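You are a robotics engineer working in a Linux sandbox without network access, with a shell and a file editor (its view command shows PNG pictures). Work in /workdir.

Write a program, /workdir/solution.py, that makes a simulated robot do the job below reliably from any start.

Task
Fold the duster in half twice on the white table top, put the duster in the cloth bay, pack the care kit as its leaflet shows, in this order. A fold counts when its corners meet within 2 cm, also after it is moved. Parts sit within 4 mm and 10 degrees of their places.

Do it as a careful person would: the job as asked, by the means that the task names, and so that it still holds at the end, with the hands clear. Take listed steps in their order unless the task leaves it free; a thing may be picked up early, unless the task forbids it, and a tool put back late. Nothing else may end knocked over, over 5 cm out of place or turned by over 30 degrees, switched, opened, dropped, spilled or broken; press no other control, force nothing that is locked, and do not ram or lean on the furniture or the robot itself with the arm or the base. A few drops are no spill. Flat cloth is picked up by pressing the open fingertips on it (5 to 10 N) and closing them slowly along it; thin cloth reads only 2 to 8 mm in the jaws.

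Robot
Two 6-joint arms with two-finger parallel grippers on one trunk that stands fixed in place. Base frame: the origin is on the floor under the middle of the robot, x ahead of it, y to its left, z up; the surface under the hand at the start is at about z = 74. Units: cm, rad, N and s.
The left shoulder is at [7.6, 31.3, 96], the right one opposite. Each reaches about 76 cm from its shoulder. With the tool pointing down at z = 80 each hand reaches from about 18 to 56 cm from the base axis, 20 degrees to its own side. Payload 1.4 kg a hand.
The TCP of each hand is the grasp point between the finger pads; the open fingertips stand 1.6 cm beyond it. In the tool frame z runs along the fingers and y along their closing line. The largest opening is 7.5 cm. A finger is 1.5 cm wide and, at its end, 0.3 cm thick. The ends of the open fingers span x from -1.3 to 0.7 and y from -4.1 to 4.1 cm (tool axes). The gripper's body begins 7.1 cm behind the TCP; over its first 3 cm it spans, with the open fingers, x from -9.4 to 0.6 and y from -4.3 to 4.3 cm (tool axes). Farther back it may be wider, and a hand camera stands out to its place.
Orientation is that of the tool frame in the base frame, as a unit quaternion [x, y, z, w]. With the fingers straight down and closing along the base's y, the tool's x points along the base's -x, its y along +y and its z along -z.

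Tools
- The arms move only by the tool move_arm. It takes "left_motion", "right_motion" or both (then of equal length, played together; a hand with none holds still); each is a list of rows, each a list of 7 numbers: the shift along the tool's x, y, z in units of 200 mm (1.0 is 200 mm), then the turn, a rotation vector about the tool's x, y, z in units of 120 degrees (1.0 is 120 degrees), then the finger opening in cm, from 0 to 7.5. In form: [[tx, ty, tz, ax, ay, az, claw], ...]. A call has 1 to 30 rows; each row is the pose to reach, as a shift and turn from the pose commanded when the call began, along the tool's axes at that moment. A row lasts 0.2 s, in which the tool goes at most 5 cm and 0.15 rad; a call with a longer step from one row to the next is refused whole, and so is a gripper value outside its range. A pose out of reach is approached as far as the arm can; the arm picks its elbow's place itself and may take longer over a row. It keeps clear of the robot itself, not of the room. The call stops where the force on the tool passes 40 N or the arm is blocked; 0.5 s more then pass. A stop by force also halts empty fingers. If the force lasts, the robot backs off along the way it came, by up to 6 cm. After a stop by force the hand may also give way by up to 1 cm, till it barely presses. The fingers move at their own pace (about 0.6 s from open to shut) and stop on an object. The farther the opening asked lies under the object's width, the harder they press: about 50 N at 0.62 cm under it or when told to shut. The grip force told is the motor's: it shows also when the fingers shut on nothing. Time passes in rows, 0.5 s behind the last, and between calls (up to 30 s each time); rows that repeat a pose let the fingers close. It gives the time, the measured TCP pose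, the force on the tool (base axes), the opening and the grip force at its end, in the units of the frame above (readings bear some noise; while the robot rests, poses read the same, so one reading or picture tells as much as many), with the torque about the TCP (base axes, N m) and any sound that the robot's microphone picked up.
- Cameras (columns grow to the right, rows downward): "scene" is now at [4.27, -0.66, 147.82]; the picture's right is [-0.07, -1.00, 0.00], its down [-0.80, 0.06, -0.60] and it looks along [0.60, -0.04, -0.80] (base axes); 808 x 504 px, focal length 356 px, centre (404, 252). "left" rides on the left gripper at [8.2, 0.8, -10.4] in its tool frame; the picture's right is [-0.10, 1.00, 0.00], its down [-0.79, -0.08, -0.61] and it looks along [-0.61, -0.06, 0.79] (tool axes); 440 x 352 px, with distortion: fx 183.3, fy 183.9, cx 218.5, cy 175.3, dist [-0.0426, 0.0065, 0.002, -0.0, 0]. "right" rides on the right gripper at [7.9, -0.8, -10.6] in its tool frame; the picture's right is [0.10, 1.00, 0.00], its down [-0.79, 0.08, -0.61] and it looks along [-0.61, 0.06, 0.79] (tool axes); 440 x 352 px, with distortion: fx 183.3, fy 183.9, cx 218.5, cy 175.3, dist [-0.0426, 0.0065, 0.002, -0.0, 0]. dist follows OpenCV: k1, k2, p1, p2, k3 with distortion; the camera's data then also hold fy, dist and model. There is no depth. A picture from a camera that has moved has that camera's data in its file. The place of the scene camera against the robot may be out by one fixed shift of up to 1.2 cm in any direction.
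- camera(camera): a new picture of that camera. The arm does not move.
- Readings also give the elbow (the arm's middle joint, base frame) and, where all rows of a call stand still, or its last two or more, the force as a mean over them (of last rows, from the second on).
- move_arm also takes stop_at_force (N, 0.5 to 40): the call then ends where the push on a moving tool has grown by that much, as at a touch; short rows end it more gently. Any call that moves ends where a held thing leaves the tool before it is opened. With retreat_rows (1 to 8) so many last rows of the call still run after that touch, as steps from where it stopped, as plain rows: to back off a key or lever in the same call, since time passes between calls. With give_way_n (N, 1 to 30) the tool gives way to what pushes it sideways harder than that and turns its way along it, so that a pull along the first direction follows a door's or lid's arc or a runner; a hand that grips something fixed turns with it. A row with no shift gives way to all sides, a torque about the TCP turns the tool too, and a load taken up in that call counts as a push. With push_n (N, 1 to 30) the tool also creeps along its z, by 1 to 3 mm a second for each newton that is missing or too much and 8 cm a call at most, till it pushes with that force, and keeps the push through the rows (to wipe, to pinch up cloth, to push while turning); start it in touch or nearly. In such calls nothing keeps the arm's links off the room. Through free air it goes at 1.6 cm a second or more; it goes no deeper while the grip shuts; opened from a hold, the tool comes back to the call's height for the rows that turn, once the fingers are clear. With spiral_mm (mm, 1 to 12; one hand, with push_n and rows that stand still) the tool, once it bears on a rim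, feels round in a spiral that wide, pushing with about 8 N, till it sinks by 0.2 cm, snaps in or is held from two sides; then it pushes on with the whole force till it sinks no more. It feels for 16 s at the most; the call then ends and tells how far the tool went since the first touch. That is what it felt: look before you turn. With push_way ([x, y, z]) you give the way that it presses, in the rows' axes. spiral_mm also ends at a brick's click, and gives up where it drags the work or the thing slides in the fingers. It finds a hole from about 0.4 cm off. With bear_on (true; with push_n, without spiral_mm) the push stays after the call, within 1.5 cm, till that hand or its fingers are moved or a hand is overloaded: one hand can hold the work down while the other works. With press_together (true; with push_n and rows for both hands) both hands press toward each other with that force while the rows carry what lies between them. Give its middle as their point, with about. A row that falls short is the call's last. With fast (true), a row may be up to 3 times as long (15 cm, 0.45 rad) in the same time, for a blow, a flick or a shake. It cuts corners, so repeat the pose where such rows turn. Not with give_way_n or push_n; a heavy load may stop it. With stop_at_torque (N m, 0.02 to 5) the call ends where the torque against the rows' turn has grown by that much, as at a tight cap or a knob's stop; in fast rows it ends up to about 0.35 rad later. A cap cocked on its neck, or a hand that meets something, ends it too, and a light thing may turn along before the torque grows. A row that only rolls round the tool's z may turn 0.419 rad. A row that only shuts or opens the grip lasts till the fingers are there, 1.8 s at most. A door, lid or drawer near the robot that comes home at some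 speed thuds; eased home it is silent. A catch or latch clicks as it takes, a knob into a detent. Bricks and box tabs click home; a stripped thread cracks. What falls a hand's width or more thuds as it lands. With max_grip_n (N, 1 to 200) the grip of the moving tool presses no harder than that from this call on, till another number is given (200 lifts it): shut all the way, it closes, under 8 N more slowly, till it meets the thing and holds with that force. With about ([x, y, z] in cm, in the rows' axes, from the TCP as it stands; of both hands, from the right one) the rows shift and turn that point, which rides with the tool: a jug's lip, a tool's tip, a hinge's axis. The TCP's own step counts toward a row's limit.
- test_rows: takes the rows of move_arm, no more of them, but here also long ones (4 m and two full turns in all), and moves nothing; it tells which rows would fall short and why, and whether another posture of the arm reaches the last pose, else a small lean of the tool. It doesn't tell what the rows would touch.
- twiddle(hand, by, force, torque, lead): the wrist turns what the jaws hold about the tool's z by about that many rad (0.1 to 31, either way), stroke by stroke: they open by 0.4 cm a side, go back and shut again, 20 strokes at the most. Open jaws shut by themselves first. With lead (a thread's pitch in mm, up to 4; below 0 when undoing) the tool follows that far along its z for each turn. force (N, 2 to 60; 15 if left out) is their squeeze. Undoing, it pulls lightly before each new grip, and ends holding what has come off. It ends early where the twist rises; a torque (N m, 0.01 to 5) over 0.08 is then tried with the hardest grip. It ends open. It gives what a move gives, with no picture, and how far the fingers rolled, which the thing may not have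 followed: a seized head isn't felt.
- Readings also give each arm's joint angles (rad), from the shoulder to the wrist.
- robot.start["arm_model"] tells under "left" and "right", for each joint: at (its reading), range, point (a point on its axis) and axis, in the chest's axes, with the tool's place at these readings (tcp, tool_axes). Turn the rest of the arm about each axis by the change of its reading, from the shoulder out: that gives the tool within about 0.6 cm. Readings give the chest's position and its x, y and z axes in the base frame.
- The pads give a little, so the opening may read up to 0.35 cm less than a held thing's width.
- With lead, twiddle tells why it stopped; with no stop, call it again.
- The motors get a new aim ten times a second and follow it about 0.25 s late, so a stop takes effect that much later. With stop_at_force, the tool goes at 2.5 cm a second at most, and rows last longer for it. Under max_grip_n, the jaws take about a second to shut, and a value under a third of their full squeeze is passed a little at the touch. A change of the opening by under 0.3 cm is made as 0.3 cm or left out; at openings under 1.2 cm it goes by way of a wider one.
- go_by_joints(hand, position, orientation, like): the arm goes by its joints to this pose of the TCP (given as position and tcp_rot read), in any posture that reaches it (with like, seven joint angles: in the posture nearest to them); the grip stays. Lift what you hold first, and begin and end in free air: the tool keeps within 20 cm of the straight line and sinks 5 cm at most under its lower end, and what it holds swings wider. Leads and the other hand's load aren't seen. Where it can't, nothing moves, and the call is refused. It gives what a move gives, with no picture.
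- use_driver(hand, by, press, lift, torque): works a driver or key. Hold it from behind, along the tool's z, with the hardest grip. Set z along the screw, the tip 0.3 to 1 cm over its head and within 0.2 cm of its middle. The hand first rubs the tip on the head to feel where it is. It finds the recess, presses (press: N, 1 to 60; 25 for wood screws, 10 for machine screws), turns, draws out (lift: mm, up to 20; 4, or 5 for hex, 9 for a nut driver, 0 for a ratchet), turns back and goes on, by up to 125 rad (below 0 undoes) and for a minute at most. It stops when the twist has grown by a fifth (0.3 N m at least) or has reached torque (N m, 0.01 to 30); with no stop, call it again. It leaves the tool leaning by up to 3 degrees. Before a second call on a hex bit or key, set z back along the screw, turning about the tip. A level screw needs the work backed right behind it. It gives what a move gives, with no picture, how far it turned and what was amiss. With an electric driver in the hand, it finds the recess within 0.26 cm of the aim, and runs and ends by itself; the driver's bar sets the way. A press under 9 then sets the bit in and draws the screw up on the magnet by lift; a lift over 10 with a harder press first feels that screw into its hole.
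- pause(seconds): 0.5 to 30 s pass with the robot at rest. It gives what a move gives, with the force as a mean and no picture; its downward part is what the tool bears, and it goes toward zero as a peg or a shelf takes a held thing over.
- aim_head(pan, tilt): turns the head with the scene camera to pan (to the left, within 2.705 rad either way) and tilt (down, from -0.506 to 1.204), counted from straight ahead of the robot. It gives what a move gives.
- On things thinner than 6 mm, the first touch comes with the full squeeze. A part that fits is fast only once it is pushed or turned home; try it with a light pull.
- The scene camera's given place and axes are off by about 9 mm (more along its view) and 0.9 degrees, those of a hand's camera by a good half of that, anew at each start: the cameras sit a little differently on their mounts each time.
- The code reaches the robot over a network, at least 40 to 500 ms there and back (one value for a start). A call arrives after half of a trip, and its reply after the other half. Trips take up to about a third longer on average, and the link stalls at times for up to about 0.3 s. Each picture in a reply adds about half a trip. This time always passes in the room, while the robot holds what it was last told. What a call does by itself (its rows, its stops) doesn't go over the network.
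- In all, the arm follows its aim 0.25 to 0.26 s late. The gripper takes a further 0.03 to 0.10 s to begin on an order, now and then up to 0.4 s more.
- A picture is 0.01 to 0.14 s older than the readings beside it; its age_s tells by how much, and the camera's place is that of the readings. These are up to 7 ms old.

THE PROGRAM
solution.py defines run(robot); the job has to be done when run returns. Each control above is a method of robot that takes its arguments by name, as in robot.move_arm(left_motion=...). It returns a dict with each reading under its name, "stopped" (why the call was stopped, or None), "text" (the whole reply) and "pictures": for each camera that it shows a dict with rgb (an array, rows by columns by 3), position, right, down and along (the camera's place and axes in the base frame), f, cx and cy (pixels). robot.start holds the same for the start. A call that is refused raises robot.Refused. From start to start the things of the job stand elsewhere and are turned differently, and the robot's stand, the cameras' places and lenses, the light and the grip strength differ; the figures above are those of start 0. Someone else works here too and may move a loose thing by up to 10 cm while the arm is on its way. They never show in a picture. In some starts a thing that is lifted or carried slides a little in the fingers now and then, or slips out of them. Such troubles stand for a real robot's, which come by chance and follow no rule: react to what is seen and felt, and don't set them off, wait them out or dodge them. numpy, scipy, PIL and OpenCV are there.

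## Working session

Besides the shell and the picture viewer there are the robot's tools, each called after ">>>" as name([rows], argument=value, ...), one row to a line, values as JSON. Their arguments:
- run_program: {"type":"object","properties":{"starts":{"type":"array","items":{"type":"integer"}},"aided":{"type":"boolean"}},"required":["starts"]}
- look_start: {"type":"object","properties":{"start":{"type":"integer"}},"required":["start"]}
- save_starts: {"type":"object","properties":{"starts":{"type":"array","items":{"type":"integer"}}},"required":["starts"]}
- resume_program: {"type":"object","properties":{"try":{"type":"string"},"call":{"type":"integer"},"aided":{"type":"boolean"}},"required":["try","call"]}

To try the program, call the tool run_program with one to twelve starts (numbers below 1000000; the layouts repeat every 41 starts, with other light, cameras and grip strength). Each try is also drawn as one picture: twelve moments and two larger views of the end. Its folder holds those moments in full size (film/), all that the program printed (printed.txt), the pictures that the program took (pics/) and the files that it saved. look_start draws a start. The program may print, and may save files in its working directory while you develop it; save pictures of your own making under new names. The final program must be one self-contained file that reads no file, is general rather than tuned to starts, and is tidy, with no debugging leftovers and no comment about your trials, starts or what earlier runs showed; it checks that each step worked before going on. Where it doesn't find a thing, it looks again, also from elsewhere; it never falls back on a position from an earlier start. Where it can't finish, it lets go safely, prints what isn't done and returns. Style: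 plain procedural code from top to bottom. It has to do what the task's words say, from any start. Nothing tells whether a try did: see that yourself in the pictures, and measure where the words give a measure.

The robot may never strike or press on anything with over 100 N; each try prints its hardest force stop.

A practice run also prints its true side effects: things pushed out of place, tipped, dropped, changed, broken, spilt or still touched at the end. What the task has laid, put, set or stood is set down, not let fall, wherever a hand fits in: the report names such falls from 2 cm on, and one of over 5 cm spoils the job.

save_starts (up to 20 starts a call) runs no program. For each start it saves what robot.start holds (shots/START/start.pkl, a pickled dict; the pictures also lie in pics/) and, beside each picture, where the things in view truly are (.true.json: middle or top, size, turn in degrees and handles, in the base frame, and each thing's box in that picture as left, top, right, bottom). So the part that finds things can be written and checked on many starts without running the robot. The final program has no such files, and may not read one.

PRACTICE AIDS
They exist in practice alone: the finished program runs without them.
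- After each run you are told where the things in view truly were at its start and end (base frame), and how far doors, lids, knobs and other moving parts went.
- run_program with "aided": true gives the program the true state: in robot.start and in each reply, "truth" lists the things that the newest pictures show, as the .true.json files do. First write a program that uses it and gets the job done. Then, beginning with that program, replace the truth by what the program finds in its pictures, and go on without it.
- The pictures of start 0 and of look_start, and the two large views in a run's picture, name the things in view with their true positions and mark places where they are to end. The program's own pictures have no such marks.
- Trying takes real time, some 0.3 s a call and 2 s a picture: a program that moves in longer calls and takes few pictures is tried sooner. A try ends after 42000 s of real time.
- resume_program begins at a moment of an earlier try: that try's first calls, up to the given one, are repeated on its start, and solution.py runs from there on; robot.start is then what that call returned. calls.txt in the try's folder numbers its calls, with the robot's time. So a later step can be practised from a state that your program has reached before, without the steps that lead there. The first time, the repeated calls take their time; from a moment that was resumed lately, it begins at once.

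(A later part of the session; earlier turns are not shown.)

```bash
cd /workdir/sim; cat cl.py back.py pol.py pol2.py x3.py; nproc; free -g
```

```text
"""Own small cloth model (pinned vertices instead of fingers), cm outside."""
import mujoco, numpy as np, cv2, math, time
from scipy.spatial.transform import Rotation as Ro
mujoco.set_mju_user_warning(lambda s: None)
N=17; L=28.5; H=L/(N-1)
IJ=np.array([(i,j) for i in range(N) for j in range(N)]); MAT=IJ*H-L/2
def tris(i0=0,i1=N-1,j0=0,j1=N-1):
    T=[]
    for i in range(i0,i1):
        for j in range(j0,j1):
            a,b,c,e=i*N+j,(i+1)*N+j,(i+1)*N+j+1,i*N+j+1
            T+=[(a,b,c),(a,c,e)] if not ALT or (i+j)%2==0 else [(a,b,e),(b,c,e)]
    return np.array(T)
ALT=False
CORN=[0,(N-1)*N,N*N-1,N-1]
def build(young=3e4,dt=0.004,mu=0.6,mut=0.4,damp=1.5,imp=0.95,r=0.001):
    m0=0.02/N/N
    bodies=''.join(f'<body name="v{k}" pos="{x/100} {y/100} 0"><joint type="slide" axis="1 0 0"/><joint type="slide" axis="0 1 0"/><joint type="slide" axis="0 0 1"/><inertial pos="0 0 0" mass="{m0}" diaginertia="1e-9 1e-9 1e-9"/></body>' for k,(x,y) in enumerate(MAT))
    def flex(name,T,inner):
        ids,loc=np.unique(T,return_inverse=True)
        return f'<flex name="{name}" dim="2" radius="{r}" body="{" ".join("v%d"%i for i in ids)}" vertex="{"0 0 0 "*len(ids)}" element="{" ".join(map(str,loc.ravel()))}">{inner}</flex>'
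    fl=flex('c',tris(),f'<contact contype="0" conaffinity="0" selfcollide="none" internal="false"/><elasticity young="{young}" poisson="0" thickness="0.001" elastic2d="bend"/>')
    for k,(a,b) in enumerate([(0,0),(0,8),(8,0),(8,8)]):
        fl+=flex(f'p{k}',tris(a,a+8,b,b+8),f'<contact selfcollide="auto" internal="false" condim="3" friction="{mu}" solref="0.01 1" solimp="0.9 0.95 0.001"/>')
    eq=''.join(f'<connect body1="v{k}" anchor="0 0 0" active="false" solref="0.008 1" solimp="0.99 0.99 0.001"/>' for k in range(N*N))
    x=f'''<mujoco><option timestep="{dt}" integrator="Euler" solver="CG" iterations="30" tolerance="1e-7" jacobian="sparse"/><size memory="300M"/>
<worldbody><geom type="plane" size="2 2 .1" friction="{mut}" priority="1" solref="0.01 1"/>{bodies}</worldbody><deformable>{fl}</deformable>
<equality>{eq}<flex flex="c" solref="{2*dt} 1" solimp="{imp} {imp} 0.001"/></equality></mujoco>'''
    m=mujoco.MjModel.from_xml_string(x); m.dof_damping[:]=damp*m0
    return m
def tool(yaw=0,pitch=0,roll=0): return Ro.from_euler('ZYX',[yaw,-pitch,roll]).as_matrix()   # x heading, y closing, z up
class Sim:
    def __init__(s,**kw): s.m=build(**kw); s.d=mujoco.MjData(s.m); s.h={}; s.set(np.c_[MAT,np.full(N*N,.1)])
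    def set(s,X):
        mujoco.mj_resetData(s.m,s.d); s.d.qpos[:]=((X-np.c_[MAT,np.zeros(N*N)])/100).ravel(); s.h={}
    @property
    def X(s): return s.d.qpos.reshape(-1,3)*100+np.c_[MAT,np.zeros(N*N)]
    def apply(s):
        s.d.eq_active[:N*N]=0
        for g in s.h.values():
            s.d.eq_active[g['ids']]=1; s.m.eq_data[g['ids'],3:6]=(g['p']+g['loc']@tool(*g['a']).T)/100
    def wait(s,t):
        s.apply(); mujoco.mj_step(s.m,s.d,max(1,int(round(t/s.m.opt.timestep))))
        if not np.abs(s.d.qvel).max()<30: raise RuntimeError('blown')
    def grip(s,hand,spot,yaw,w=5.4,all_layers=False):
        X=s.X; p=np.array([*spot,0.]); Q=(X-p)@tool(yaw)
        near=(np.abs(Q[:,0])<1.05)&(np.abs(Q[:,1])<w/2+.5)
        if not near.any(): return False
        if not all_layers:
            k=np.nonzero(near)[0]; seed=k[np.argmax(Q[k,2]-0.25*np.abs(Q[k,1]))]
            near&=np.linalg.norm(MAT-MAT[seed],axis=1)<w/2+1.6
        ids=np.nonzero(near)[0]; q=Q[ids]; mid=(q[:,1].max()+q[:,1].min())/2; mid=q[np.argmin(np.abs(q[:,1]-mid)),1]
        u=q[:,1]-mid; half=np.abs(u).max()
        g=s.h[hand]=dict(ids=ids,p=p,a=np.array([yaw,0.,0.]),loc=q)
        for th in np.linspace(0,1.45,40):
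            f=th/1.45; g['loc']=np.c_[q[:,0],mid*(1-f)+u*np.cos(th),q[:,2]*(1-f)+.15*f+(half-np.abs(u))*np.sin(th)]; s.wait(.016)
        return True
    def move(s,ways,v=15.,hook=None):
        """ways: hand -> list of (x,y,z,yaw[,pitch[,roll]])"""
        for goals in zip(*ways.values()):
            G={h:np.r_[g,np.zeros(6-len(g))] for h,g in zip(ways,goals)}; A={h:np.r_[s.h[h]['p'],s.h[h]['a']] for h in ways}
            T=max(max(np.linalg.norm((G[h]-A[h])[:3])/v,np.abs(G[h]-A[h])[3:].max()/(v/12)) for h in ways); n=max(1,int(T/.008))
            for k in range(1,n+1):
                for h in ways: c=A[h]+(G[h]-A[h])*k/n; s.h[h]['p'],s.h[h]['a']=c[:3],c[3:]
                s.wait(.008)
            if hook: hook()
    def drop(s,*hands):
        for h in hands or list(s.h): s.h.pop(h)
        s.wait(.6)
T=tris()
def mask(X,k=4):
    lo=X[:,:2].min(0)-2; P=((X[:,:2]-lo)*k*16).astype(np.int32); im=np.zeros((int(np.ptp(X[:,1])*k)+4*k,int(np.ptp(X[:,0])*k)+4*k),np.uint8)
    for t in P[T]: cv2.fillConvexPoly(im,t,1,8,4)
    return im,lo
def opened(X): return mask(X)[0].sum()/16/(L+.25)**2
def draw(X,view='top',k=3.5,size=170,tag='',marks=()):
    A={'top':[[0,-1,0],[-1,0,0],[0,0,1]],'front':[[0,-1,0],[0,0,-1],[-1,0,0]],'side':[[1,0,0],[0,0,-1],[0,-1,0]]}[view]
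    Q=X@np.array(A,float).T; c=(Q.max(0)+Q.min(0))/2; Q=Q-c; im=np.full((size,size,3),225,np.uint8); P=Q[:,:2]*k+size/2
    n=np.cross(Q[T[:,1]]-Q[T[:,0]],Q[T[:,2]]-Q[T[:,0]]); n/=np.linalg.norm(n,axis=1,keepdims=True)
    for t in np.argsort(Q[T][:,:,2].mean(1)):
        sh=.45+.55*abs(n[t]@[.3,.3,.9]); col=np.array((40,130,235) if n[t,2]<0 else (200,150,70))*sh
        cv2.fillConvexPoly(im,(P[T[t]]*16).astype(np.int32),col.tolist(),8,4)
    for i,c_ in enumerate(CORN): cv2.putText(im,str(i),(int(P[c_,0])-4,int(P[c_,1])+4),0,.4,(0,0,0),1)
    for q in marks:
        u=((np.array([q[0],q[1],q[2] if len(q)>2 else 0.])@np.array(A,float).T-c)[:2]*k+size/2).astype(int); cv2.drawMarker(im,tuple(map(int,u)),(0,140,0),0,7,1)
    cv2.putText(im,tag,(2,11),0,.38,(0,0,200),1); im[-1]=im[:,-1]=0
    return im
def sheet(rows,f='/tmp/m.png'):
    R=[np.hstack(r) for r in rows]; W=max(r.shape[1] for r in R); cv2.imwrite(f,np.vstack([np.pad(r,((0,0),(0,W-r.shape[1]),(0,0))) for r in R]))
"""Runs the strategy code of dev/ on the own cloth model."""
import cl, pickle, os, warnings, builtins
warnings.filterwarnings('ignore')
for _f in ('a_core','b_cal','c_see','d_parts','e_cloth'): exec(open(f'/workdir/dev/{_f}.py').read())
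W={}
def print(*a): W['log'].append('%5.0f '%W['t']+' '.join(map(str,a)))
np.set_printoptions(suppress=True,precision=1,linewidth=200)
def keep(*a,**k): pass
def st(*a): pass
def watch(*a): pass
def look(h): return None
def has_room(hand,pose,spare=0.7): return pose[0][0]>23
def with_room(hand,pose): return pose
def obstacles(without=()): return {'plate':block((-20,-PLATE[1],78),PLATE-[0.5,0,0.5])}
def XX(): return W['sim'].X+[0,0,74]
def tr(): return XX()[cl.CORN].round(1).tolist()
def dists():
    C=XX()[cl.CORN]; return [round(norm(C[i]-C[j]),1) for i,j in((0,1),(1,2),(2,3),(3,0),(0,2),(1,3))]
def pairs(a): return ''
def near_corner(p):
    E=XX()[cl.CORN,:2]-p; i=int(np.linalg.norm(E,axis=1).argmin()); return i,E[i].round(1)
def shot(tag,view='top',marks=()): W['pics'].append(cl.draw(W['sim'].X,view,k=W.get('k',2.8),size=W.get('size',130),tag=tag[:12]+' %.2f'%cl.opened(W['sim'].X),marks=marks))
def setup(X,zone=(25,-3),seed=0,**kw):
    sim=cl.Sim(**kw); sim.set(X); W.update(sim=sim,log=[],pics=[],t=0.,rng=np.random.default_rng(seed),gap={h:7.5 for h in SIDE},grips=0)
    eye=(np.zeros(3),np.eye(3)); rest={h:(np.array([22.,52*s,100.]),tool(.9*s,.1)) for h,s in SIDE.items()}
    S.update(fix={h:dict(base=eye,tool=eye,joints=np.zeros(6)) for h in SIDE},aim=dict(rest),pose=dict(rest),grip={h:7.5 for h in SIDE},zone=np.array(zone,float),table=np.array([56.,zone[1]]),parts={},duster=None)
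    sim.wait(.1)
def gap(hand): return W['gap'][hand]
def resync(*hands):
    for h in hands: S['aim'][h]=S['pose'][h]
def _frame(pose): return placed(TIP,pose)-[0,0,74], pose[1]@FINGERS_DOWN
def _apply(sim=None):
    s=W['sim']; s.d.eq_active[:cl.N**2]=0
    for g in s.h.values(): s.d.eq_active[g['ids']]=1; s.m.eq_data[g['ids'],3:6]=(g['p']+g['loc']@(g['R'] if 'R' in g else cl.tool(*g['a'])).T)/100
cl.Sim.apply=_apply
def play(frames,**o):
    sim=W['sim']; last=None
    for frame in frames+[frames[-1]]*2:
        for h,(p,R,w) in frame.items():
            S['aim'][h]=(p,R); S['grip'][h]=w
            if w>0.5 and h in sim.h: sim.h.pop(h); W['awake']=5
            if w>0: W['gap'][h]=w
        goal={h:S['aim'][h] for h in SIDE}
        if len(sim.h)==2:
            a,b=(sim.h[h] for h in SIDE); P=[_frame(goal[h]) for h in SIDE]
            A=P[0][0]+a['loc']@P[0][1].T; B=P[1][0]+b['loc']@P[1][1].T
            over=(np.linalg.norm(A[:,None]-B,axis=2)-1.01*np.linalg.norm(cl.MAT[a['ids']][:,None]-cl.MAT[b['ids']],axis=2)).max()
            if over>0:
                u=unit(P[0][0]-P[1][0]); goal={h:(goal[h][0]-u*s*over/2,goal[h][1]) for h,s in SIDE.items()}
        if sim.h or W.get('awake',0)>0:
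            W['awake']=W.get('awake',0)-1; W['t']+=.2
            turns={h:rotvec(S['pose'][h][1].T@goal[h][1]) for h in sim.h}
            for k in range(1,26):
                for h,g in sim.h.items():
                    p0,R0=S['pose'][h]; g['p'],g['R']=_frame((p0+(goal[h][0]-p0)*k/25,R0@rot(turns[h]*k/25)))
                sim.wait(.008)
        S['pose'].update(goal)
    return True
def park(*hands):
    for h in hands:
        if h not in W['sim'].h: S['aim'][h]=S['pose'][h]=(np.array([22.,52*SIDE[h],100.]),tool(.9*SIDE[h],.1))
def take_cloth(hand,outline,pose,opening):
    if pose is None: print('no pose',hand); raise LostHold
    sim=W['sim']; p=pose[0]+at(W['rng'].normal(0,.3,2),0); pose=(p,pose[1]); spot=placed(TIP,pose)[:2]; yaw=angle_of(pose[1][:2,1])-math.pi/2
    outside=min(cv2.pointPolygonTest(np.float32(outline),tuple(spot+s*pose[1][:2,1]*opening/2),True) for s in(1,-1))
    W['grips']+=1; W['t']+=14
    if not sim.grip(hand,spot,yaw,opening,all_layers=outside<-.7 or W['rng'].random()<.25): print('missed'); raise LostHold
    g=sim.h[hand]; F=_frame(pose); g['loc']=(g['p']+g['loc']@cl.tool(*g['a']).T-F[0])@F[1]; g['p'],g['R']=F
    M=cl.MAT[g['ids']]; W['gap'][hand]=.2 if np.linalg.norm(M[:,None]-M,axis=2).max()<opening+3 else .34
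    S['aim'][hand]=S['pose'][hand]=pose; S['grip'][hand]=0
    straight(hand,*raised(pose,3.0),step=2.0)
    return spot
def cloth_outline(view=None,middle=None,reach=None,z=None):
    im,lo=cl.mask(W['sim'].X,8)
    c=max(cv2.findContours(np.uint8(cv2.GaussianBlur(np.float32(im),(0,0),2.0)>.5),cv2.RETR_EXTERNAL,cv2.CHAIN_APPROX_NONE)[0],key=cv2.contourArea)
    points=c[:,0]/8+lo; points=points if cv2.contourArea(c,oriented=True)>0 else points[::-1]
    points=sum(np.roll(points,shift,0) for shift in(-1,0,1))/3
    way=np.append(0,np.cumsum(np.linalg.norm(np.diff(points,axis=0),axis=1)))
    return np.stack([np.interp(np.arange(0,way[-1],SPACING),way,column) for column in points.T],1)
def see_cloth(tag=''):
    shot(tag); return cloth_outline()
def make_heap(seed):
    rng=np.random.default_rng(seed); setup(np.c_[cl.MAT,np.full(cl.N**2,.1)],young=1e5); s=W['sim']
    p=rng.uniform(-12,12,2); yaw=rng.uniform(-3,3); s.grip('a',p,yaw); s.move({'a':[(*p,8,yaw),(0,0,36,yaw)]},25)
    s.move({'a':[(*rng.normal(0,3,2),18,yaw),(*rng.normal(0,5,2),5,yaw+rng.normal(0,.6))]},25); s.drop(); s.wait(.5)
    X=s.X; X[:,:2]=(X[:,:2]-X[:,:2].mean(0))+[43,-6]+rng.normal(0,2.5,2); return X
def heaps():
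    if not os.path.exists('/workdir/sim/heaps.pkl'): pickle.dump([make_heap(k) for k in range(60)],open('/workdir/sim/heaps.pkl','wb'))
    return pickle.load(open('/workdir/sim/heaps.pkl','rb'))
def batch(job,args,show=12,logs=0):
    from multiprocessing import Pool
    global _job
    def _job(a):
        try: r=job(a)
        except (LostHold,Failed,RuntimeError) as e: r=repr(e); print('EXC',r); shot('exc')
        return r,W['log'],W['pics']
    _job.__qualname__='_job'; _job.__module__=__name__
    with Pool(2) as P: out=P.map(_job,args,1)
    cl.sheet([p[:14] for _,_,p in out[:show] if p])
    for a,(r,log,_) in list(zip(args,out))[:logs]: builtins.print('==',a,r); builtins.print('\n'.join(log))
    return out
YOUNG=(6e4,1e5,1.6e5)
def hems_of(outline):
    """Straight stretches from a square corner: (points anticlockwise, whether each end is a square corner)."""
    corners=[c for c in corners_of(outline) if c['flaw']<P['flaw']]; hems=[]
    for corner in corners:
        for way in (1,-1):
            leg=outline[(corner['index']+way*np.arange(0,122))%len(outline)]
            count=0
            for k in range(40,len(leg),2):
                chord=unit(leg[k]-leg[3])
                if np.abs((leg[3:k]-leg[3])@left_of(chord)).max()>0.35+0.03*k*SPACING or unit(leg[k]-leg[k-6])@chord<0.85: break
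                count=k
            if count:
                far=[c for c in corners if norm(c['tip']-leg[count])<1.5]
                hems.append(dict(points=leg[:count+1][::way],square=(True,bool(far))[::way],length=count*SPACING))
    return hems
def hem_plan(hem):
    pts=hem['points']; ends=[]
    for way,square in zip((1,-1),hem['square']):
        leg=pts[::way]; k=int((FROM_CORNER if square else P['bend'])/SPACING)
        along=unit(leg[k+12]-leg[k-6]); ends.append((leg[k]+left_of(along)*way*(DEPTH-OUTSIDE)/2,along))
    ends.sort(key=lambda e:-e[0][1]); span=norm(ends[0][0]-ends[1][0])
    if span<P['span'] or (ends[0][0]-ends[1][0])[1]<span*math.cos(P['slant']): return None
    poses={h:pinching(h,spot,[angle_of(along)],FACING_PITCH if span>18 else .35) for h,(spot,along) in zip(SIDE,ends)}
    return None if any(p is None for p in poses.values()) else (span,poses)
def true_hem(poses):
    X=XX(); out=[]
    for p in poses.values():
        k=np.nonzero(np.linalg.norm(X[:,:2]-placed(TIP,p)[:2],axis=1)<1.7)[0]; M=cl.MAT[k]
        out.append(None if not len(k) or np.linalg.norm(M[:,None]-M,axis=2).max()>5 else M.mean(0))
    if any(o is None for o in out): return 'dbl'
    return 'hem' if ((np.abs(out[0])>11)&(np.abs(out[1])>11)&(out[0]*out[1]>0)).any() else 'no'
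def best_hem(outline):
    return max(filter(None,map(hem_plan,hems_of(outline))),key=lambda p:p[0],default=None)
def trail_way(hand):
    side,here=SIDE[hand],tip_of(hand)[:2]
    first,last=S['zone']+[P['x0'],-P['y0']*side],S['zone']+[P['x1'],P['y1']*side]
    way=[(here,8),(0.6*here+0.4*(S['zone']+[12,0]),28),(first+[5,6*side],40),(first,40)]+[(first+(last-first)*f,h) for f,h in P['prof']]
    return [holding(hand,spot,height,P['yaw']*side) for spot,height in way]
def trail(outline):
    hand,_=take_an_end(outline); carry_cloth({hand:trail_way(hand)},P['step']); let_go(hand); park(hand)
def by_hem(outline,plan):
    span,poses=plan
    for h in SIDE: take_cloth(h,outline,poses[h],DEPTH+OUTSIDE)
    L=CLOTH-DEPTH+1; pitch=FACING_PITCH if span>18 else .35
    lift_between(L+P['extra'],span,FACING,pitch)
    if P.get('hangpic'): shot('hang','front')
    carry_cloth(abreast([(x-3,h) for x,h in laying(L+P['extra'],2.0)],span,FACING,pitch)); let_go(*SIDE); park(*SIDE)
P=dict(flaw=1.2,bend=3.5,span=13,slant=.9,x0=3,y0=17,x1=25,y1=20,prof=[(.1,35),(.9,4),(1,2)],yaw=-.7,step=3.5,extra=1)
def episode(k,steps=6):
    setup(H[k],seed=k,young=YOUNG[k%3]); seq=''
    for _ in range(steps):
        outline=cloth_outline(); plan=best_hem(outline)
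        if plan and seq[-2:]=='HH' and area_of(outline)<520: plan=None
        kind=plan and true_hem(plan[1]); shot('%s%.0f'%(kind,plan[0]) if plan else '',marks=[placed(TIP,p)-[0,0,74] for p in plan[1].values()] if plan else ())
        if plan and plan[0]>21 and kind=='hem' and area_of(outline)>500: return seq+'!'
        try:
            if plan: seq+='H'; by_hem(outline,plan)
            else: seq+='t'; trail(outline)
        except LostHold: seq+='x'; lay_aside()
    shot('end'); return seq
exec(open('pol.py').read())
P.update(flaw=1.3,bend=3.0,span=13,slant=1.0,inset=2.8,tol=(0.5,0.05),turn=0.8,extra=2,shake=0,W=5.2,minends=15)
def hems_of(outline):
    corners=[c for c in corners_of(outline) if c['flaw']<P['flaw']]; hems=[]
    for corner in corners:
        for way in (1,-1):
            leg=outline[(corner['index']+way*np.arange(0,122))%len(outline)]
            count=0
            for k in range(40,len(leg),2):
                chord=unit(leg[k]-leg[3])
                if np.abs((leg[3:k]-leg[3])@left_of(chord)).max()>P['tol'][0]+P['tol'][1]*k*SPACING or unit(leg[k]-leg[k-8])@chord<P['turn']: break
                count=k
            if count:
                far=[c for c in corners if norm(c['tip']-leg[count])<2]
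                hems.append(dict(points=leg[:count+1][::way],square=(True,bool(far))[::way],length=count*SPACING,flaw=corner['flaw']))
    return hems
def hem_plan(hem):
    pts=hem['points']; ends=[]
    if unit(pts[0]-pts[-1])[1]<math.cos(P['slant']): return None
    for way,square in zip((1,-1),hem['square']):
        leg=pts[::way]; k=int((FROM_CORNER if square else P['bend'])/SPACING)
        along=unit(leg[k+14]-leg[k-4]); ends.append((leg[k]+left_of(along)*way*P['inset'],along))
    span=norm(ends[0][0]-ends[1][0])
    if span<P['span']: return None
    poses={h:pinching(h,spot,[angle_of(along)+t for t in(0,.3,-.3)],FACING_PITCH if span>18 else .35) for h,(spot,along) in zip(SIDE,ends)}
    return None if any(p is None for p in poses.values()) else (span+4*sum(hem['square'])-3*hem['flaw'],poses)
def ends_plan(outline):
    C=corners_of(outline); middle=outline.mean(0); opts=[]
    for a in C:
        for b in C:
            d=a['tip']-b['tip']
            if norm(d)>P['minends']+5 and d[1]>norm(d)*math.cos(P['slant']):
                opts.append((min(norm(d),30)-P.get('wf',4)*(min(a['flaw'],1.5)+min(b['flaw'],1.5))-P.get('wx',.6)*((a['tip']+b['tip'])/2-middle)[0],a,b))
    for score,a,b in sorted(opts,key=lambda o:-o[0]):
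        poses={}
        for h,c,o in zip(SIDE,(a,b),(b,a)):
            u=unit(o['tip']-c['tip']); inw=unit(c['inward']+.3*u)
            poses[h]=pinching(h,c['tip']+2.9*inw,[angle_of(unit(inw+u*w)) for w in (.5,2,9)],FACING_PITCH)
        if all(p is not None for p in poses.values()): return score,poses
def by_two(outline,poses):
    for h in SIDE: take_cloth(h,outline,poses[h],P['W'])
    span=max(norm(tip_of('left')-tip_of('right'))-1,13); L=CLOTH-DEPTH+1+P['extra']; pitch=FACING_PITCH if span>18 else .35
    lift_between(L,span,FACING,pitch)
    while span-norm(tip_of('left')-tip_of('right'))<1.2 and span<40:
        span+=2.5; carry_cloth(abreast([(-3,L+3)],span,FACING,pitch))
    span=norm(tip_of('left')-tip_of('right'))
    if P['shake']: shake(span,L,pitch)
    if P.get('hangpic'): shot('hang','front')
    carry_cloth(abreast([(x-3,h) for x,h in laying(L,2.0)],span,FACING,pitch)); let_go(*SIDE); park(*SIDE)
def done(outline):
    e=area_of(outline)>500 and near_edge(outline,.85)
    return bool(e) and all(c['flaw']<1 and norm(near_corner(c['tip'])[1])<1 for c in e)
def episode(k,steps=6):
    setup(H[k],seed=k,young=YOUNG[k%3]); seq=''
    for _ in range(steps+1):
        outline=cloth_outline()
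        if done(outline): shot('done'); return seq+'!'
        if _==steps: break
        plan=best_hem(outline); kind='H'
        if plan is None: plan=ends_plan(outline); kind='E'
        shot(kind if plan else '',marks=[placed(TIP,p)-[0,0,74] for p in plan[1].values()] if plan else ())
        try:
            if plan: seq+=kind; by_two(outline,plan[1])
            else: seq+='t'; trail(outline)
        except LostHold: seq+='x'; lay_aside()
    shot('end'); return seq
exec(open('back.py').read()); exec(open('pol2.py').read())
import time; t=time.time(); H=heaps(); P['hangpic']=1
out=batch(episode,range(12)); builtins.print([o[0] for o in out],time.time()-t)
2
               total        used        free      shared  buff/cache   available
Mem:               3           0           3           0           0           3
Swap:              0           0           0
```

```bash
cd /workdir; cat dev/tops.py dev/multi.py; ls runs/042_start5 runs/042_start1 | head -120; cat runs/042_start5/log.txt | tail -70
```

```text
import sys,glob,cv2,numpy as np,os,re
# tops.py NNN [regex] [size] [starts]: one row per start
run=sys.argv[1]; pat=sys.argv[2] if len(sys.argv)>2 else '_T'; H=int(sys.argv[3]) if len(sys.argv)>3 else 170
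ds=sorted(glob.glob(f'/workdir/runs/{run}_start*'),key=lambda d:int(d.split('start')[-1]))
if len(sys.argv)>4: ds=[d for d in ds if d.split('start')[-1] in sys.argv[4].split(',')]
rows=[];W=1800
for d in ds:
    cur=[]
    for f in sorted(glob.glob(d+'/s[0-9]*.png')):
        if not re.search(pat,os.path.basename(f)): continue
        im=cv2.imread(f)
        if im.shape[:2]==(352,440) and os.environ.get('CROP'): im=im[110:300,110:330]
        im=cv2.resize(im,(im.shape[1]*H//im.shape[0],H),interpolation=cv2.INTER_AREA if H<im.shape[0] else cv2.INTER_CUBIC)
        cv2.putText(im,d.split('start')[-1]+':'+os.path.basename(f)[1:-4].lstrip('0'),(2,12),0,0.42,(0,0,255),1)
        if sum(c.shape[1] for c in cur)+im.shape[1]>W: rows.append(cur);cur=[]
        cur.append(im)
    if cur:
        if rows and os.environ.get('PACK') and sum(c.shape[1] for c in rows[-1]+cur)<=W: rows[-1]+=cur
        else: rows.append(cur)
rows=[np.hstack(r) for r in rows]; W=max(r.shape[1] for r in rows)
cv2.imwrite('/tmp/m.png',np.vstack([np.pad(r,((0,0),(0,W-r.shape[1]),(0,0))) for r in rows]))
import sys,glob,cv2,numpy as np,os,re
# multi.py regex size run1 run2 ... : one row per run folder prefix
pat=sys.argv[1]; H=int(sys.argv[2]); rows=[]
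for r in sys.argv[3:]:
  for d in sorted(glob.glob(f'/workdir/runs/{r}*')):
    cur=[]
    for f in sorted(glob.glob(d+'/s[0-9]*.png')):
        if not re.search(pat,os.path.basename(f)): continue
        im=cv2.imread(f)
        if im.shape[:2]==(352,440): im=im[100:320,100:340]
        im=cv2.resize(im,(im.shape[1]*H//im.shape[0],H),interpolation=cv2.INTER_AREA if H<im.shape[0] else cv2.INTER_CUBIC)
        cv2.putText(im,os.path.basename(d).replace('start','')+':'+os.path.basename(f)[5:-4].replace('right_',''),(2,12),0,0.42,(0,0,255),1); cur.append(im)
    if cur: rows.append(np.hstack(cur))
W=max(r.shape[1] for r in rows)
cv2.imwrite('/tmp/m.png',np.vstack([np.pad(r,((0,0),(0,W-r.shape[1]),(0,0))) for r in rows]))
runs/042_start1:
calls.txt
film
film.png
log.txt
pics
printed.txt
s001_Tstart.png
s002_white_look.png
s003_white_look.png
s004_tin_look.png
s005_tin_look.png
s006_tin_look.png
s007_tin_look.png
s008_yellow_look.png
s009_yellow_look.png
s010_Tloop0.png
s011_left_aim.png
s012_left_held.png
s013_Tkite.png
s014_right_aim.png
s015_right_held.png
s016_Tkite.png
s017_left_aim.png
s018_left_held.png
s019_Ttriangle.png
s020_left_aim.png
s021_left_held.png
s022_Tloop0.png
s023_left_aim.png
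s024_left_held.png
s025_right_aim.png
s026_right_held.png
s027_Tlaid.png
s028_left_over.png
s029_right_over.png
s030_left_over.png
s031_right_over.png
s032_left_free.png
s033_right_free.png
s034_Tloop1.png
s035_left_aim.png
s036_left_held.png
s037_left_hang.png
s038_left_end.png
s039_left_end.png
s040_left_down.png
s041_left_free.png
s042_Tloop2.png
solution.py
state_m0.pkl
state_m1.pkl
state_m2.pkl
state_m3.pkl

runs/042_start5:
calls.txt
film
film.png
log.txt
pics
printed.txt
s001_Tstart.png
s002_yellow_look.png
s003_yellow_look.png
s004_pot_look.png
s005_pot_look.png
s006_Tloop0.png
s007_left_aim.png
s008_left_held.png
s009_Tkite.png
s010_right_aim.png
s011_right_held.png
s012_Tkite.png
s013_left_aim.png
s014_left_held.png
s015_Tkite.png
s016_right_aim.png
s017_right_held.png
s018_Ttriangle.png
s019_right_aim.png
s020_right_held.png
s021_Tloop0.png
s022_left_aim.png
s023_left_held.png
s024_right_aim.png
s025_right_held.png
s026_Tlaid.png
s027_left_over.png
s028_right_over.png
s029_left_over.png
s030_right_over.png
s031_left_free.png
s032_right_free.png
s033_Tloop1.png
s034_left_aim.png
s035_left_held.png
s036_left_hang.png
s037_left_end.png
s038_left_end.png
s039_left_down.png
s040_left_free.png
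s041_Tloop2.png
s042_right_aim.png
s043_right_held.png
s044_right_overbay.png
s045_right_down.png
s046_right_free.png
s047_scene.png
solution.py
state_m0.pkl
state_m1.pkl
state_m2.pkl
state_m3.pkl
  91.4 in hand 0.69 [-0.35  0.    2.19] [0. 0. 0.] [0. 0. 0.]
  93.4 stood left p [47.45 28.71 79.11] aim [47.35 28.73 78.78] F [0.7, 0.0, 2.2] T [-0.03, 0.02, -0.03] gap 3.09 54.5 None
 100.0 zone left with []
 100.0 top 6 loop0 ([[39.8, -17.1, 74.1], [48.6, -24.8, 74.1], [41.0, -18.5, 78.3], [42.2, -1.1, 74.1]], 0.21, 80.3) area 150 [11.7, 10.7, 17.9, 16.2, 4.6, 24.5]
 102.2 MARK m0
 111.0 take left [44.09 -3.78] shift [ 0.12 -0.96] (3, array([-1.8,  3.7])) opening 6.2
 123.5 pinch left p [45.07 -4.78 75.86] aim [45.07 -4.78 75.86] F [-0.1, -0.2, 6.5] T [-0.03, -0.02, 0.02] gap 0.22 6.4 None
 124.8    asked [44.21 -4.74] down [0.14 0.12] got [ 1.1  -0.4   0.32] now [-0.41  0.86  1.05] gap 0.22
 134.1 top 9 kite ([[38.9, -4.9, 74.2], [42.0, -9.4, 74.1], [36.9, -0.3, 74.7], [45.9, 13.8, 74.1]], 0.32, 78.2) area 270 [5.5, 10.4, 16.7, 20.0, 5.0, 23.5]
 134.1 kite left False length 28.2 flaw 0.82 gap 0.22 (3, array([-3.8,  1.2])) (1, array([-1.5,  5.5]))
 150.8 take right [ 43.17 -12.01] shift [-1.08  0.84] (1, array([0.1, 1.8])) opening 5.4
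 158.4 pinch right p [ 42.03 -11.44  75.85] aim [ 42.03 -11.44  75.85] F [-1.8, -0.1, 7.8] T [0.08, 0.02, 0.02] gap 0.31 54.3 None
 159.7    asked [ 42.09 -11.17] down [0.16 0.01] got [-0.03 -0.26  0.25] now [-0.92 -0.72  2.12] gap 0.31
 170.0 top 12 kite ([[50.1, -19.0, 74.9], [52.2, -25.1, 77.9], [39.8, -9.2, 75.0], [41.8, -2.0, 74.2]], 0.26, 79.6) area 219 [7.1, 20.4, 7.5, 18.9, 14.2, 25.6]
 170.0 kite right True length 25.8 flaw 0.92 gap 0.31 (1, array([2.1, 1.5])) (3, array([-0.6, -0.1]))
 191.0 take left [44.56 -4.  ] shift [ 0.12 -0.12] (3, array([-2.7,  2.2])) opening 5.4
 198.1 pinch left p [44.22 -4.58 75.82] aim [44.22 -4.58 75.82] F [-1.6, 0.8, 7.0] T [0.02, 0.01, 0.01] gap 0.18 54.2 None
 199.4    asked [44.68 -4.12] down [ 0.22 -0.22] got [-0.22 -0.78  0.27] now [-1.16  0.23  0.88] gap 0.18
 208.7 top 15 kite ([[35.3, -3.8, 74.2], [45.2, -15.0, 74.1], [33.4, -4.2, 74.1], [48.5, 14.5, 78.2]], 0.4, 78.8) area 355 [14.9, 16.0, 24.4, 22.9, 1.9, 30.0]
 208.7 kite left True length 32.7 flaw 0.74 gap 0.18 (3, array([-1.7,  1.9])) (1, array([1.4, 4.5]))
 218.6 take right [ 39.23 -10.26] shift [ 0.36 -1.32] (1, array([ 5.8, -3.4])) opening 5.2
 229.3 pinch right p [ 40.56 -11.05  75.8 ] aim [ 40.56 -11.05  75.8 ] F [-1.1, 0.6, 8.2] T [0.03, 0.02, -0.02] gap 0.67 6.2 None
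 230.6    asked [ 39.59 -11.58] down [0.57 0.4 ] got [1.05 0.56 0.21] now [ 0.   -0.07  2.05] gap 0.2
 237.7 taut at 28.1 0.18 0.2
 245.1 top 18 triangle ([[58.2, -11.7, 74.2], [42.8, -26.2, 74.1], [27.6, -2.6, 74.1], [48.6, 8.7, 78.1]], 0.69, 78.5) area 588 [21.2, 28.1, 24.2, 22.9, 31.9, 35.6]
 245.1 apex length 23.4 flaw 0.15 (2, array([-0.2,  0.2]))
 250.7 take right [30.73 -3.8 ] shift [-0.24  0.24] (2, array([-2.7,  1. ])) opening 5.4
 263.5 pinch right p [30.32 -3.46 75.88] aim [30.32 -3.46 75.88] F [0.3, -1.3, 7.5] T [-0.01, -0.06, -0.04] gap 0.2 45.8 None
 264.9    asked [30.49 -3.56] down [0.13 0.27] got [-0.16  0.14  0.28] now [-0.27 -0.14  2.76] gap 0.2
 272.1 taut at 22.9 0.2 0.18
 286.0 top 21 loop0 ([[38.7, 6.8, 74.8], [32.6, -18.1, 74.1], [53.4, -19.6, 77.2], [56.5, 5.9, 75.4]], 0.6, 77.7) area 493 [25.6, 21.1, 25.8, 17.8, 30.3, 33.9]
 287.6 MARK m1
 296.9 take left [39.41  3.74] shift [0.12 0.12] (0, array([-0.6,  3. ])) opening 5.2
 306.9 pinch left p [40.26  3.95 75.76] aim [40.26  3.95 75.76] F [-1.3, -0.1, 7.5] T [0.02, -0.02, -0.01] gap 0.2 54.0 None
 308.3    asked [39.53  3.86] down [ 0.61 -0.21] got [ 0.7  -0.24  0.19] now [-0.24  0.51  1.99] gap 0.2
 315.9 take right [ 35.17 -15.7 ] shift [-0.12  0.6 ] (1, array([-2.3, -2.8])) opening 5.2
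 322.8 pinch right p [ 35.48 -15.56  75.85] aim [ 35.48 -15.56  75.85] F [-0.4, 0.0, 9.1] T [-0.02, -0.05, -0.01] gap 0.21 53.8 None
 324.1    asked [ 35.05 -15.1 ] down [-0.01 -0.11] got [ 0.57 -0.16  0.29] now [-0.61 -0.6   2.85] gap 0.2
 324.1 insets {'left': np.float64(2.5758974756603576), 'right': np.float64(2.488116908754785)}
 331.5 top 26 laid ([[46.8, 6.7, 80.7], [46.7, -20.9, 80.1], [26.2, -23.9, 74.1], [24.9, 4.7, 75.7]], 0.75, 82.3) area 770 [27.6, 21.6, 28.7, 22.6, 37.5, 33.9]
 331.5 laid [(array([26.29,  4.94]), 0.55, 22.5), (array([ 26.59, -23.49]), 0.53, 22.7)]
 334.7 over left [26.29  4.94] [ 0.72 -0.48] (3, array([-0. ,  0.2])) tip [35.68  1.76 80.27] ([[34.7, 4.4, 80.2], [34.8, -23.3, 79.6], [25.0, -24.0, 74.2], [26.8, 4.6, 75.7]], 0.5, 81.9)
 334.7 over right [ 26.59 -23.49] [-0.84 -0.36] (2, array([-0.6, -0.1])) tip [ 35.81 -20.45  79.95] ([[34.7, 4.4, 80.2], [34.8, -23.3, 79.6], [25.0, -24.0, 74.2], [26.8, 4.6, 75.7]], 0.5, 81.9)
 337.3 over left [27.01  4.46] [ 0.96 -0.84] (3, array([-0.9,  0.7])) tip [30.65  1.11 75.6 ] ([[29.9, 3.9, 75.6], [28.7, -23.8, 75.1], [23.5, -24.4, 74.1], [26.9, 4.3, 75.7]], 0.5, 77.3)
 337.3 over right [ 25.75 -23.85] [-2.16 -0.84] (2, array([0.1, 0.3])) tip [ 29.66 -20.96  75.37] ([[29.9, 3.9, 75.6], [28.7, -23.8, 75.1], [23.5, -24.4, 74.1], [26.9, 4.3, 75.7]], 0.5, 77.3)
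 340.8 FOLD1 ([[28.5, 3.7, 74.2], [24.2, -23.2, 74.5], [21.7, -23.5, 74.1], [26.8, 4.7, 74.3]], 0.5, 76.6) [27.2, 2.5, 28.7, 2.0, 28.0, 28.0] ('in frame', [[2.6, 13.4, 0.2], [-0.5, -13.7, 0.5], [-3.0, -14.1, 0.1], [0.9, 14.3, 0.3]])
 349.7 top 33 loop1 ([[28.5, 3.7, 74.2], [24.2, -23.2, 74.5], [21.7, -23.5, 74.1], [26.8, 4.7, 74.3]], 0.5, 76.6) area 406 [27.2, 2.5, 28.7, 2.0, 28.0, 28.0]
 351.3 MARK m2
 351.3 rect 29.6 14.7 fill 0.93
 357.0 take left [34.52  2.02] shift [0.12 0.12] (0, array([-5.9,  1.6])) opening 5.2
 364.1 pinch left p [34.83  1.27 75.73] aim [34.83  1.27 75.73] F [1.9, -2.4, 7.7] T [-0.02, 0.06, -0.01] gap 0.21 53.7 None
 365.4    asked [34.64  2.14] down [ 0.32 -0.25] got [ 0.22 -0.96  0.14] now [-0.74  0.19  1.79] gap 0.21
 365.4 inset 7.395243367123086
 369.1 hang ([[30.7, 5.3, 106.7], [30.9, 7.8, 78.4], [30.7, 9.9, 77.0], [29.0, 9.6, 103.2]], 0.07, 106.9) [28.4, 2.5, 26.3, 5.8, 30.1, 24.9] 0.21 tip [ 35.18   9.69 103.88]
 374.4 end [(array([30.61,  6.93]), 9.0), (array([43.2,  6.8]), 0.47)] (2, array([-1.4, -0.1])) ([[32.0, -12.1, 86.9], [29.7, 4.4, 74.1], [29.0, 6.8, 74.2], [29.2, -6.1, 83.4]], 0.31, 86.9)
 376.3 end [(array([29.92,  6.9 ]), 0.12), (array([43.18,  6.49]), 0.31)] (2, array([-0.7, -0.1])) ([[35.6, -1.8, 83.9], [29.7, 4.4, 74.1], [29.0, 6.8, 74.2], [32.5, 0.4, 81.1]], 0.29, 83.9)
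 378.4 down ([[34.4, 4.2, 79.1], [29.7, 4.4, 74.1], [29.0, 6.9, 74.4], [31.8, 5.1, 77.3]], 0.25, 79.4) [6.9, 2.6, 4.4, 3.3, 7.7, 3.9] 0.21 tip [37.42  3.09 75.39]
 381.3 free ([[34.0, 5.6, 76.3], [29.7, 4.4, 74.1], [29.0, 6.8, 74.2], [30.9, 7.0, 74.1]], 0.26, 77.0) [5.0, 2.5, 1.9, 4.1, 5.6, 2.9] 2.18 tip [37.46  7.65 82.26]
 381.3 FOLD2 ([[34.0, 5.6, 76.3], [29.7, 4.4, 74.1], [29.0, 6.8, 74.2], [30.9, 7.0, 74.1]], 0.26, 77.0) [5.0, 2.5, 1.9, 4.1, 5.6, 2.9] ('in frame', [[3.1, -0.3, 2.3], [-1.2, -1.6, 0.1], [-1.9, 0.8, 0.2], [-0.0, 1.0, 0.1]])
 385.6 top 41 loop2 ([[34.0, 5.6, 76.3], [29.7, 4.4, 74.1], [29.0, 6.8, 74.2], [30.9, 7.0, 74.1]], 0.26, 77.0) area 212 [5.0, 2.5, 1.9, 4.1, 5.6, 2.9]
 387.2 MARK m3
 387.2 rect 14.8 15.6 fill 0.92
 392.8 take right [35.47 -6.64] shift [-0.24  0.24] (1, array([-5.3, 10.8])) opening 5.7
 399.4 pinch right p [35.27 -5.8  75.93] aim [35.27 -5.8  75.93] F [0.1, -0.9, 6.6] T [0.08, 0.04, 0.02] gap 0.27 54.0 None
 400.7    asked [35.23 -6.4 ] down [0.29 0.23] got [0.06 0.67 0.33] now [-0.67 -0.15  2.49] gap 0.25
 406.0 over bay ([[43.5, -27.2, 80.1], [45.0, -30.7, 76.4], [42.8, -29.3, 75.9], [43.5, -27.5, 76.0]], 0.09, 91.8) [5.3, 2.7, 1.9, 4.1, 4.7, 3.6] 0.25 tip [ 48.98 -28.27  89.24]
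 411.7 down ([[43.4, -39.1, 75.5], [44.0, -35.2, 75.0], [42.9, -35.4, 74.7], [43.2, -35.4, 75.4]], 0.24, 79.3) [4.0, 1.2, 0.8, 3.7, 3.8, 0.9] 0.25 tip [ 49.27 -47.65  76.77]
 414.6 free ([[43.5, -39.0, 75.5], [44.0, -35.2, 75.0], [43.0, -35.4, 74.7], [43.2, -35.3, 75.6]], 0.26, 76.9) [3.9, 1.1, 0.9, 3.7, 3.7, 1.0] 2.2 tip [ 48.62 -51.87  83.3 ]
 414.6 BAY ([[43.5, -39.0, 75.5], [44.0, -35.2, 75.0], [43.0, -35.4, 74.7], [43.2, -35.3, 75.6]], 0.26, 76.9) [3.9, 1.1, 0.9, 3.7, 3.7, 1.0] ('in frame', [[0.1, -2.8, 1.5], [0.6, 1.0, 1.0], [-0.4, 0.8, 0.7], [-0.2, 0.9, 1.6]])
 418.7 snap 47 scene  ([[43.5, -39.0, 75.5], [44.0, -35.2, 75.0], [43.0, -35.4, 74.7], [43.2, -35.3, 75.6]], 0.26, 76.9)
```

View /workdir/start0/pics/000_scene.png

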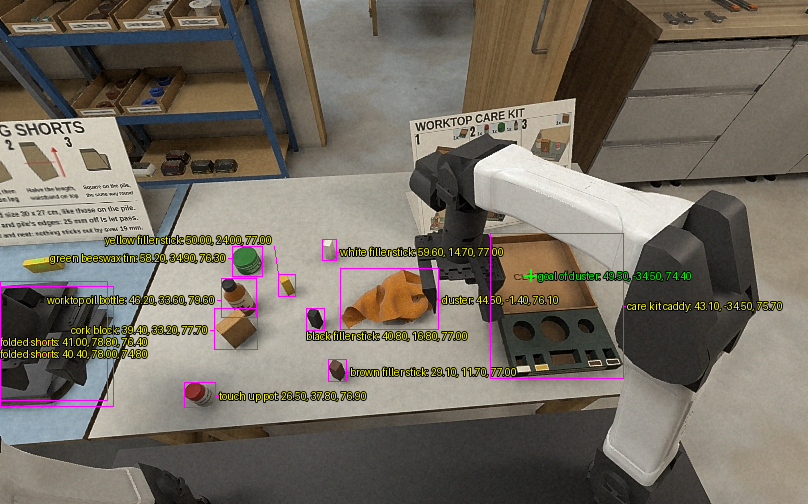

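```bash
cd /workdir; cat > /tmp/mm.py <<'E'
import sys,glob,cv2,numpy as np,os
def rowof(d,lo,hi,H=200):
    cur=[]
    for f in sorted(glob.glob(d+'/s[0-9]*.png')):
        n=int(os.path.basename(f)[1:4])
        if not lo<=n<=hi: continue
        im=cv2.imread(f)
        if im.shape[:2]==(352,440): im=im[70:330,80:360]
        im=cv2.resize(im,(im.shape[1]*H//im.shape[0],H),interpolation=cv2.INTER_AREA)
        cv2.putText(im,os.path.basename(f)[1:-4].lstrip('0'),(2,12),0,0.42,(0,0,255),1); cur.append(im)
    return np.hstack(cur)
rows=[]
for a in sys.argv[1:]:
    d,lo,hi=a.split(':'); rows.append(rowof('/workdir/runs/'+d,int(lo),int(hi)))
W=max(r.shape[1] for r in rows)
cv2.imwrite('/tmp/m.png',np.vstack([np.pad(r,((0,0),(0,W-r.shape[1]),(0,0))) for r in rows]))
E
cp /tmp/mm.py dev/mm.py; python3 dev/mm.py 042_start5:26:33 042_start5:34:41 042_start1:27:34 042_start1:35:42; tail -22 runs/042_start1/log.txt | cut -c1-330
```

```text
 370.9 laid [(array([28.97, 12.49]), 0.22, 21.2), (array([ 24.24, -16.04]), 0.26, 24.3)]
 374.3 over left [28.97 12.49] [0. 0.] (2, array([-0.7,  0.4])) tip [37.51  8.31 80.24] ([[32.7, -17.3, 79.3], [24.0, -16.1, 74.1], [27.9, 12.9, 75.0], [37.5, 10.3, 82.2]], 0.56, 82.2)
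 374.3 over right [ 24.24 -16.04] [0.12 0.24] (1, array([-0. , -0.4])) tip [ 33.58 -14.66  79.93] ([[32.7, -17.3, 79.3], [24.0, -16.1, 74.1], [27.9, 12.9, 75.0], [37.5, 10.3, 82.2]], 0.56, 82.2)
 377.2 over left [28.97 12.49] [-0.24  0.12] (2, array([-1.1,  0.2])) tip [32.13  9.13 75.53] ([[27.4, -16.0, 74.7], [24.1, -16.1, 74.1], [27.3, 12.9, 75.1], [32.1, 11.2, 77.6]], 0.5, 77.6)
 377.2 over right [ 24.36 -15.8 ] [0.12 0.24] (1, array([-0. , -0.6])) tip [ 28.3 -13.3  75.3] ([[27.4, -16.0, 74.7], [24.1, -16.1, 74.1], [27.3, 12.9, 75.1], [32.1, 11.2, 77.6]], 0.5, 77.6)
 380.9 FOLD1 ([[23.5, -14.7, 74.4], [22.9, -15.7, 74.1], [27.4, 13.1, 74.9], [28.1, 11.8, 76.0]], 0.52, 76.0) [1.2, 29.2, 1.8, 26.9, 28.1, 28.1] ('in frame', [[0.2, -13.5, 0.4], [-0.2, -14.6, 0.1], [-0.4, 14.6, 0.9], [0.5, 13.4, 2.0]])
 389.2 top 34 loop1 ([[23.5, -14.7, 74.4], [22.9, -15.7, 74.1], [27.4, 13.1, 74.9], [28.1, 11.8, 76.0]], 0.52, 76.0) area 417 [1.2, 29.2, 1.8, 26.9, 28.1, 28.1]
 391.1 MARK m2
 391.1 rect 29.5 14.8 fill 0.96
 397.1 take left [34.8  10.53] shift [0.12 0.12] (3, array([-6.5,  1.1])) opening 5.2
 405.1 pinch left p [35.04  9.94 75.95] aim [35.04  9.94 75.95] F [0.5, -0.8, 8.5] T [-0.01, 0.06, 0.05] gap 0.3 42.0 None
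 406.5    asked [34.92 10.65] down [ 0.2  -0.25] got [ 0.14 -0.79  0.35] now [-0.6  -0.2   2.53] gap 0.3
 406.5 inset 7.432595146025477
 410.0 hang ([[27.7, 11.8, 78.9], [31.2, 13.1, 76.2], [36.1, 15.5, 101.3], [29.0, 12.7, 103.5]], 0.1, 105.7) [4.6, 25.7, 7.9, 24.7, 24.2, 27.4] 0.3 tip [ 35.31  11.45 103.46]
 415.5 end [(array([26.8 ,  8.25]), 0.44), (array([43.02, 11.06]), 0.19)] (0, array([-0.4,  0.2])) ([[26.0, 8.5, 74.2], [30.7, 11.6, 74.1], [36.3, -2.9, 79.3], [29.2, -5.8, 83.1]], 0.35, 84.6)
 417.8 end [(array([26.79,  8.25]), 0.46), (array([43.11, 10.66]), 0.17)] (0, array([-0.4,  0.2])) ([[26.0, 8.5, 74.2], [30.7, 11.6, 74.1], [35.1, 1.1, 75.7], [29.3, -0.2, 80.3]], 0.3, 82.1)
 420.1 down ([[26.0, 8.6, 74.2], [30.8, 11.8, 74.1], [34.8, 8.1, 74.4], [29.9, 2.5, 76.2]], 0.27, 78.2) [5.8, 5.5, 7.7, 7.5, 8.8, 9.6] 0.3 tip [34.84  6.03 75.29]
 423.2 free ([[26.0, 8.6, 74.2], [30.8, 11.8, 74.1], [33.3, 10.1, 74.2], [27.8, 8.3, 74.2]], 0.27, 77.7) [5.8, 3.0, 5.8, 1.8, 7.5, 4.6] 2.25 tip [33.78 10.51 81.9 ]
 423.2 FOLD2 ([[26.0, 8.6, 74.2], [30.8, 11.8, 74.1], [33.3, 10.1, 74.2], [27.8, 8.3, 74.2]], 0.27, 77.7) [5.8, 3.0, 5.8, 1.8, 7.5, 4.6] ('in frame', [[-3.6, -0.6, 0.2], [1.6, 1.9, 0.1], [3.8, -0.2, 0.2], [-1.9, -1.1, 0.2]])
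 427.5 top 42 loop2 ([[26.0, 8.6, 74.2], [30.8, 11.8, 74.1], [33.3, 10.1, 74.2], [27.8, 8.3, 74.2]], 0.27, 77.7) area 216 [5.8, 3.0, 5.8, 1.8, 7.5, 4.6]
 429.4 MARK m3
 429.4 rect 15.3 16.8 fill 0.84
```

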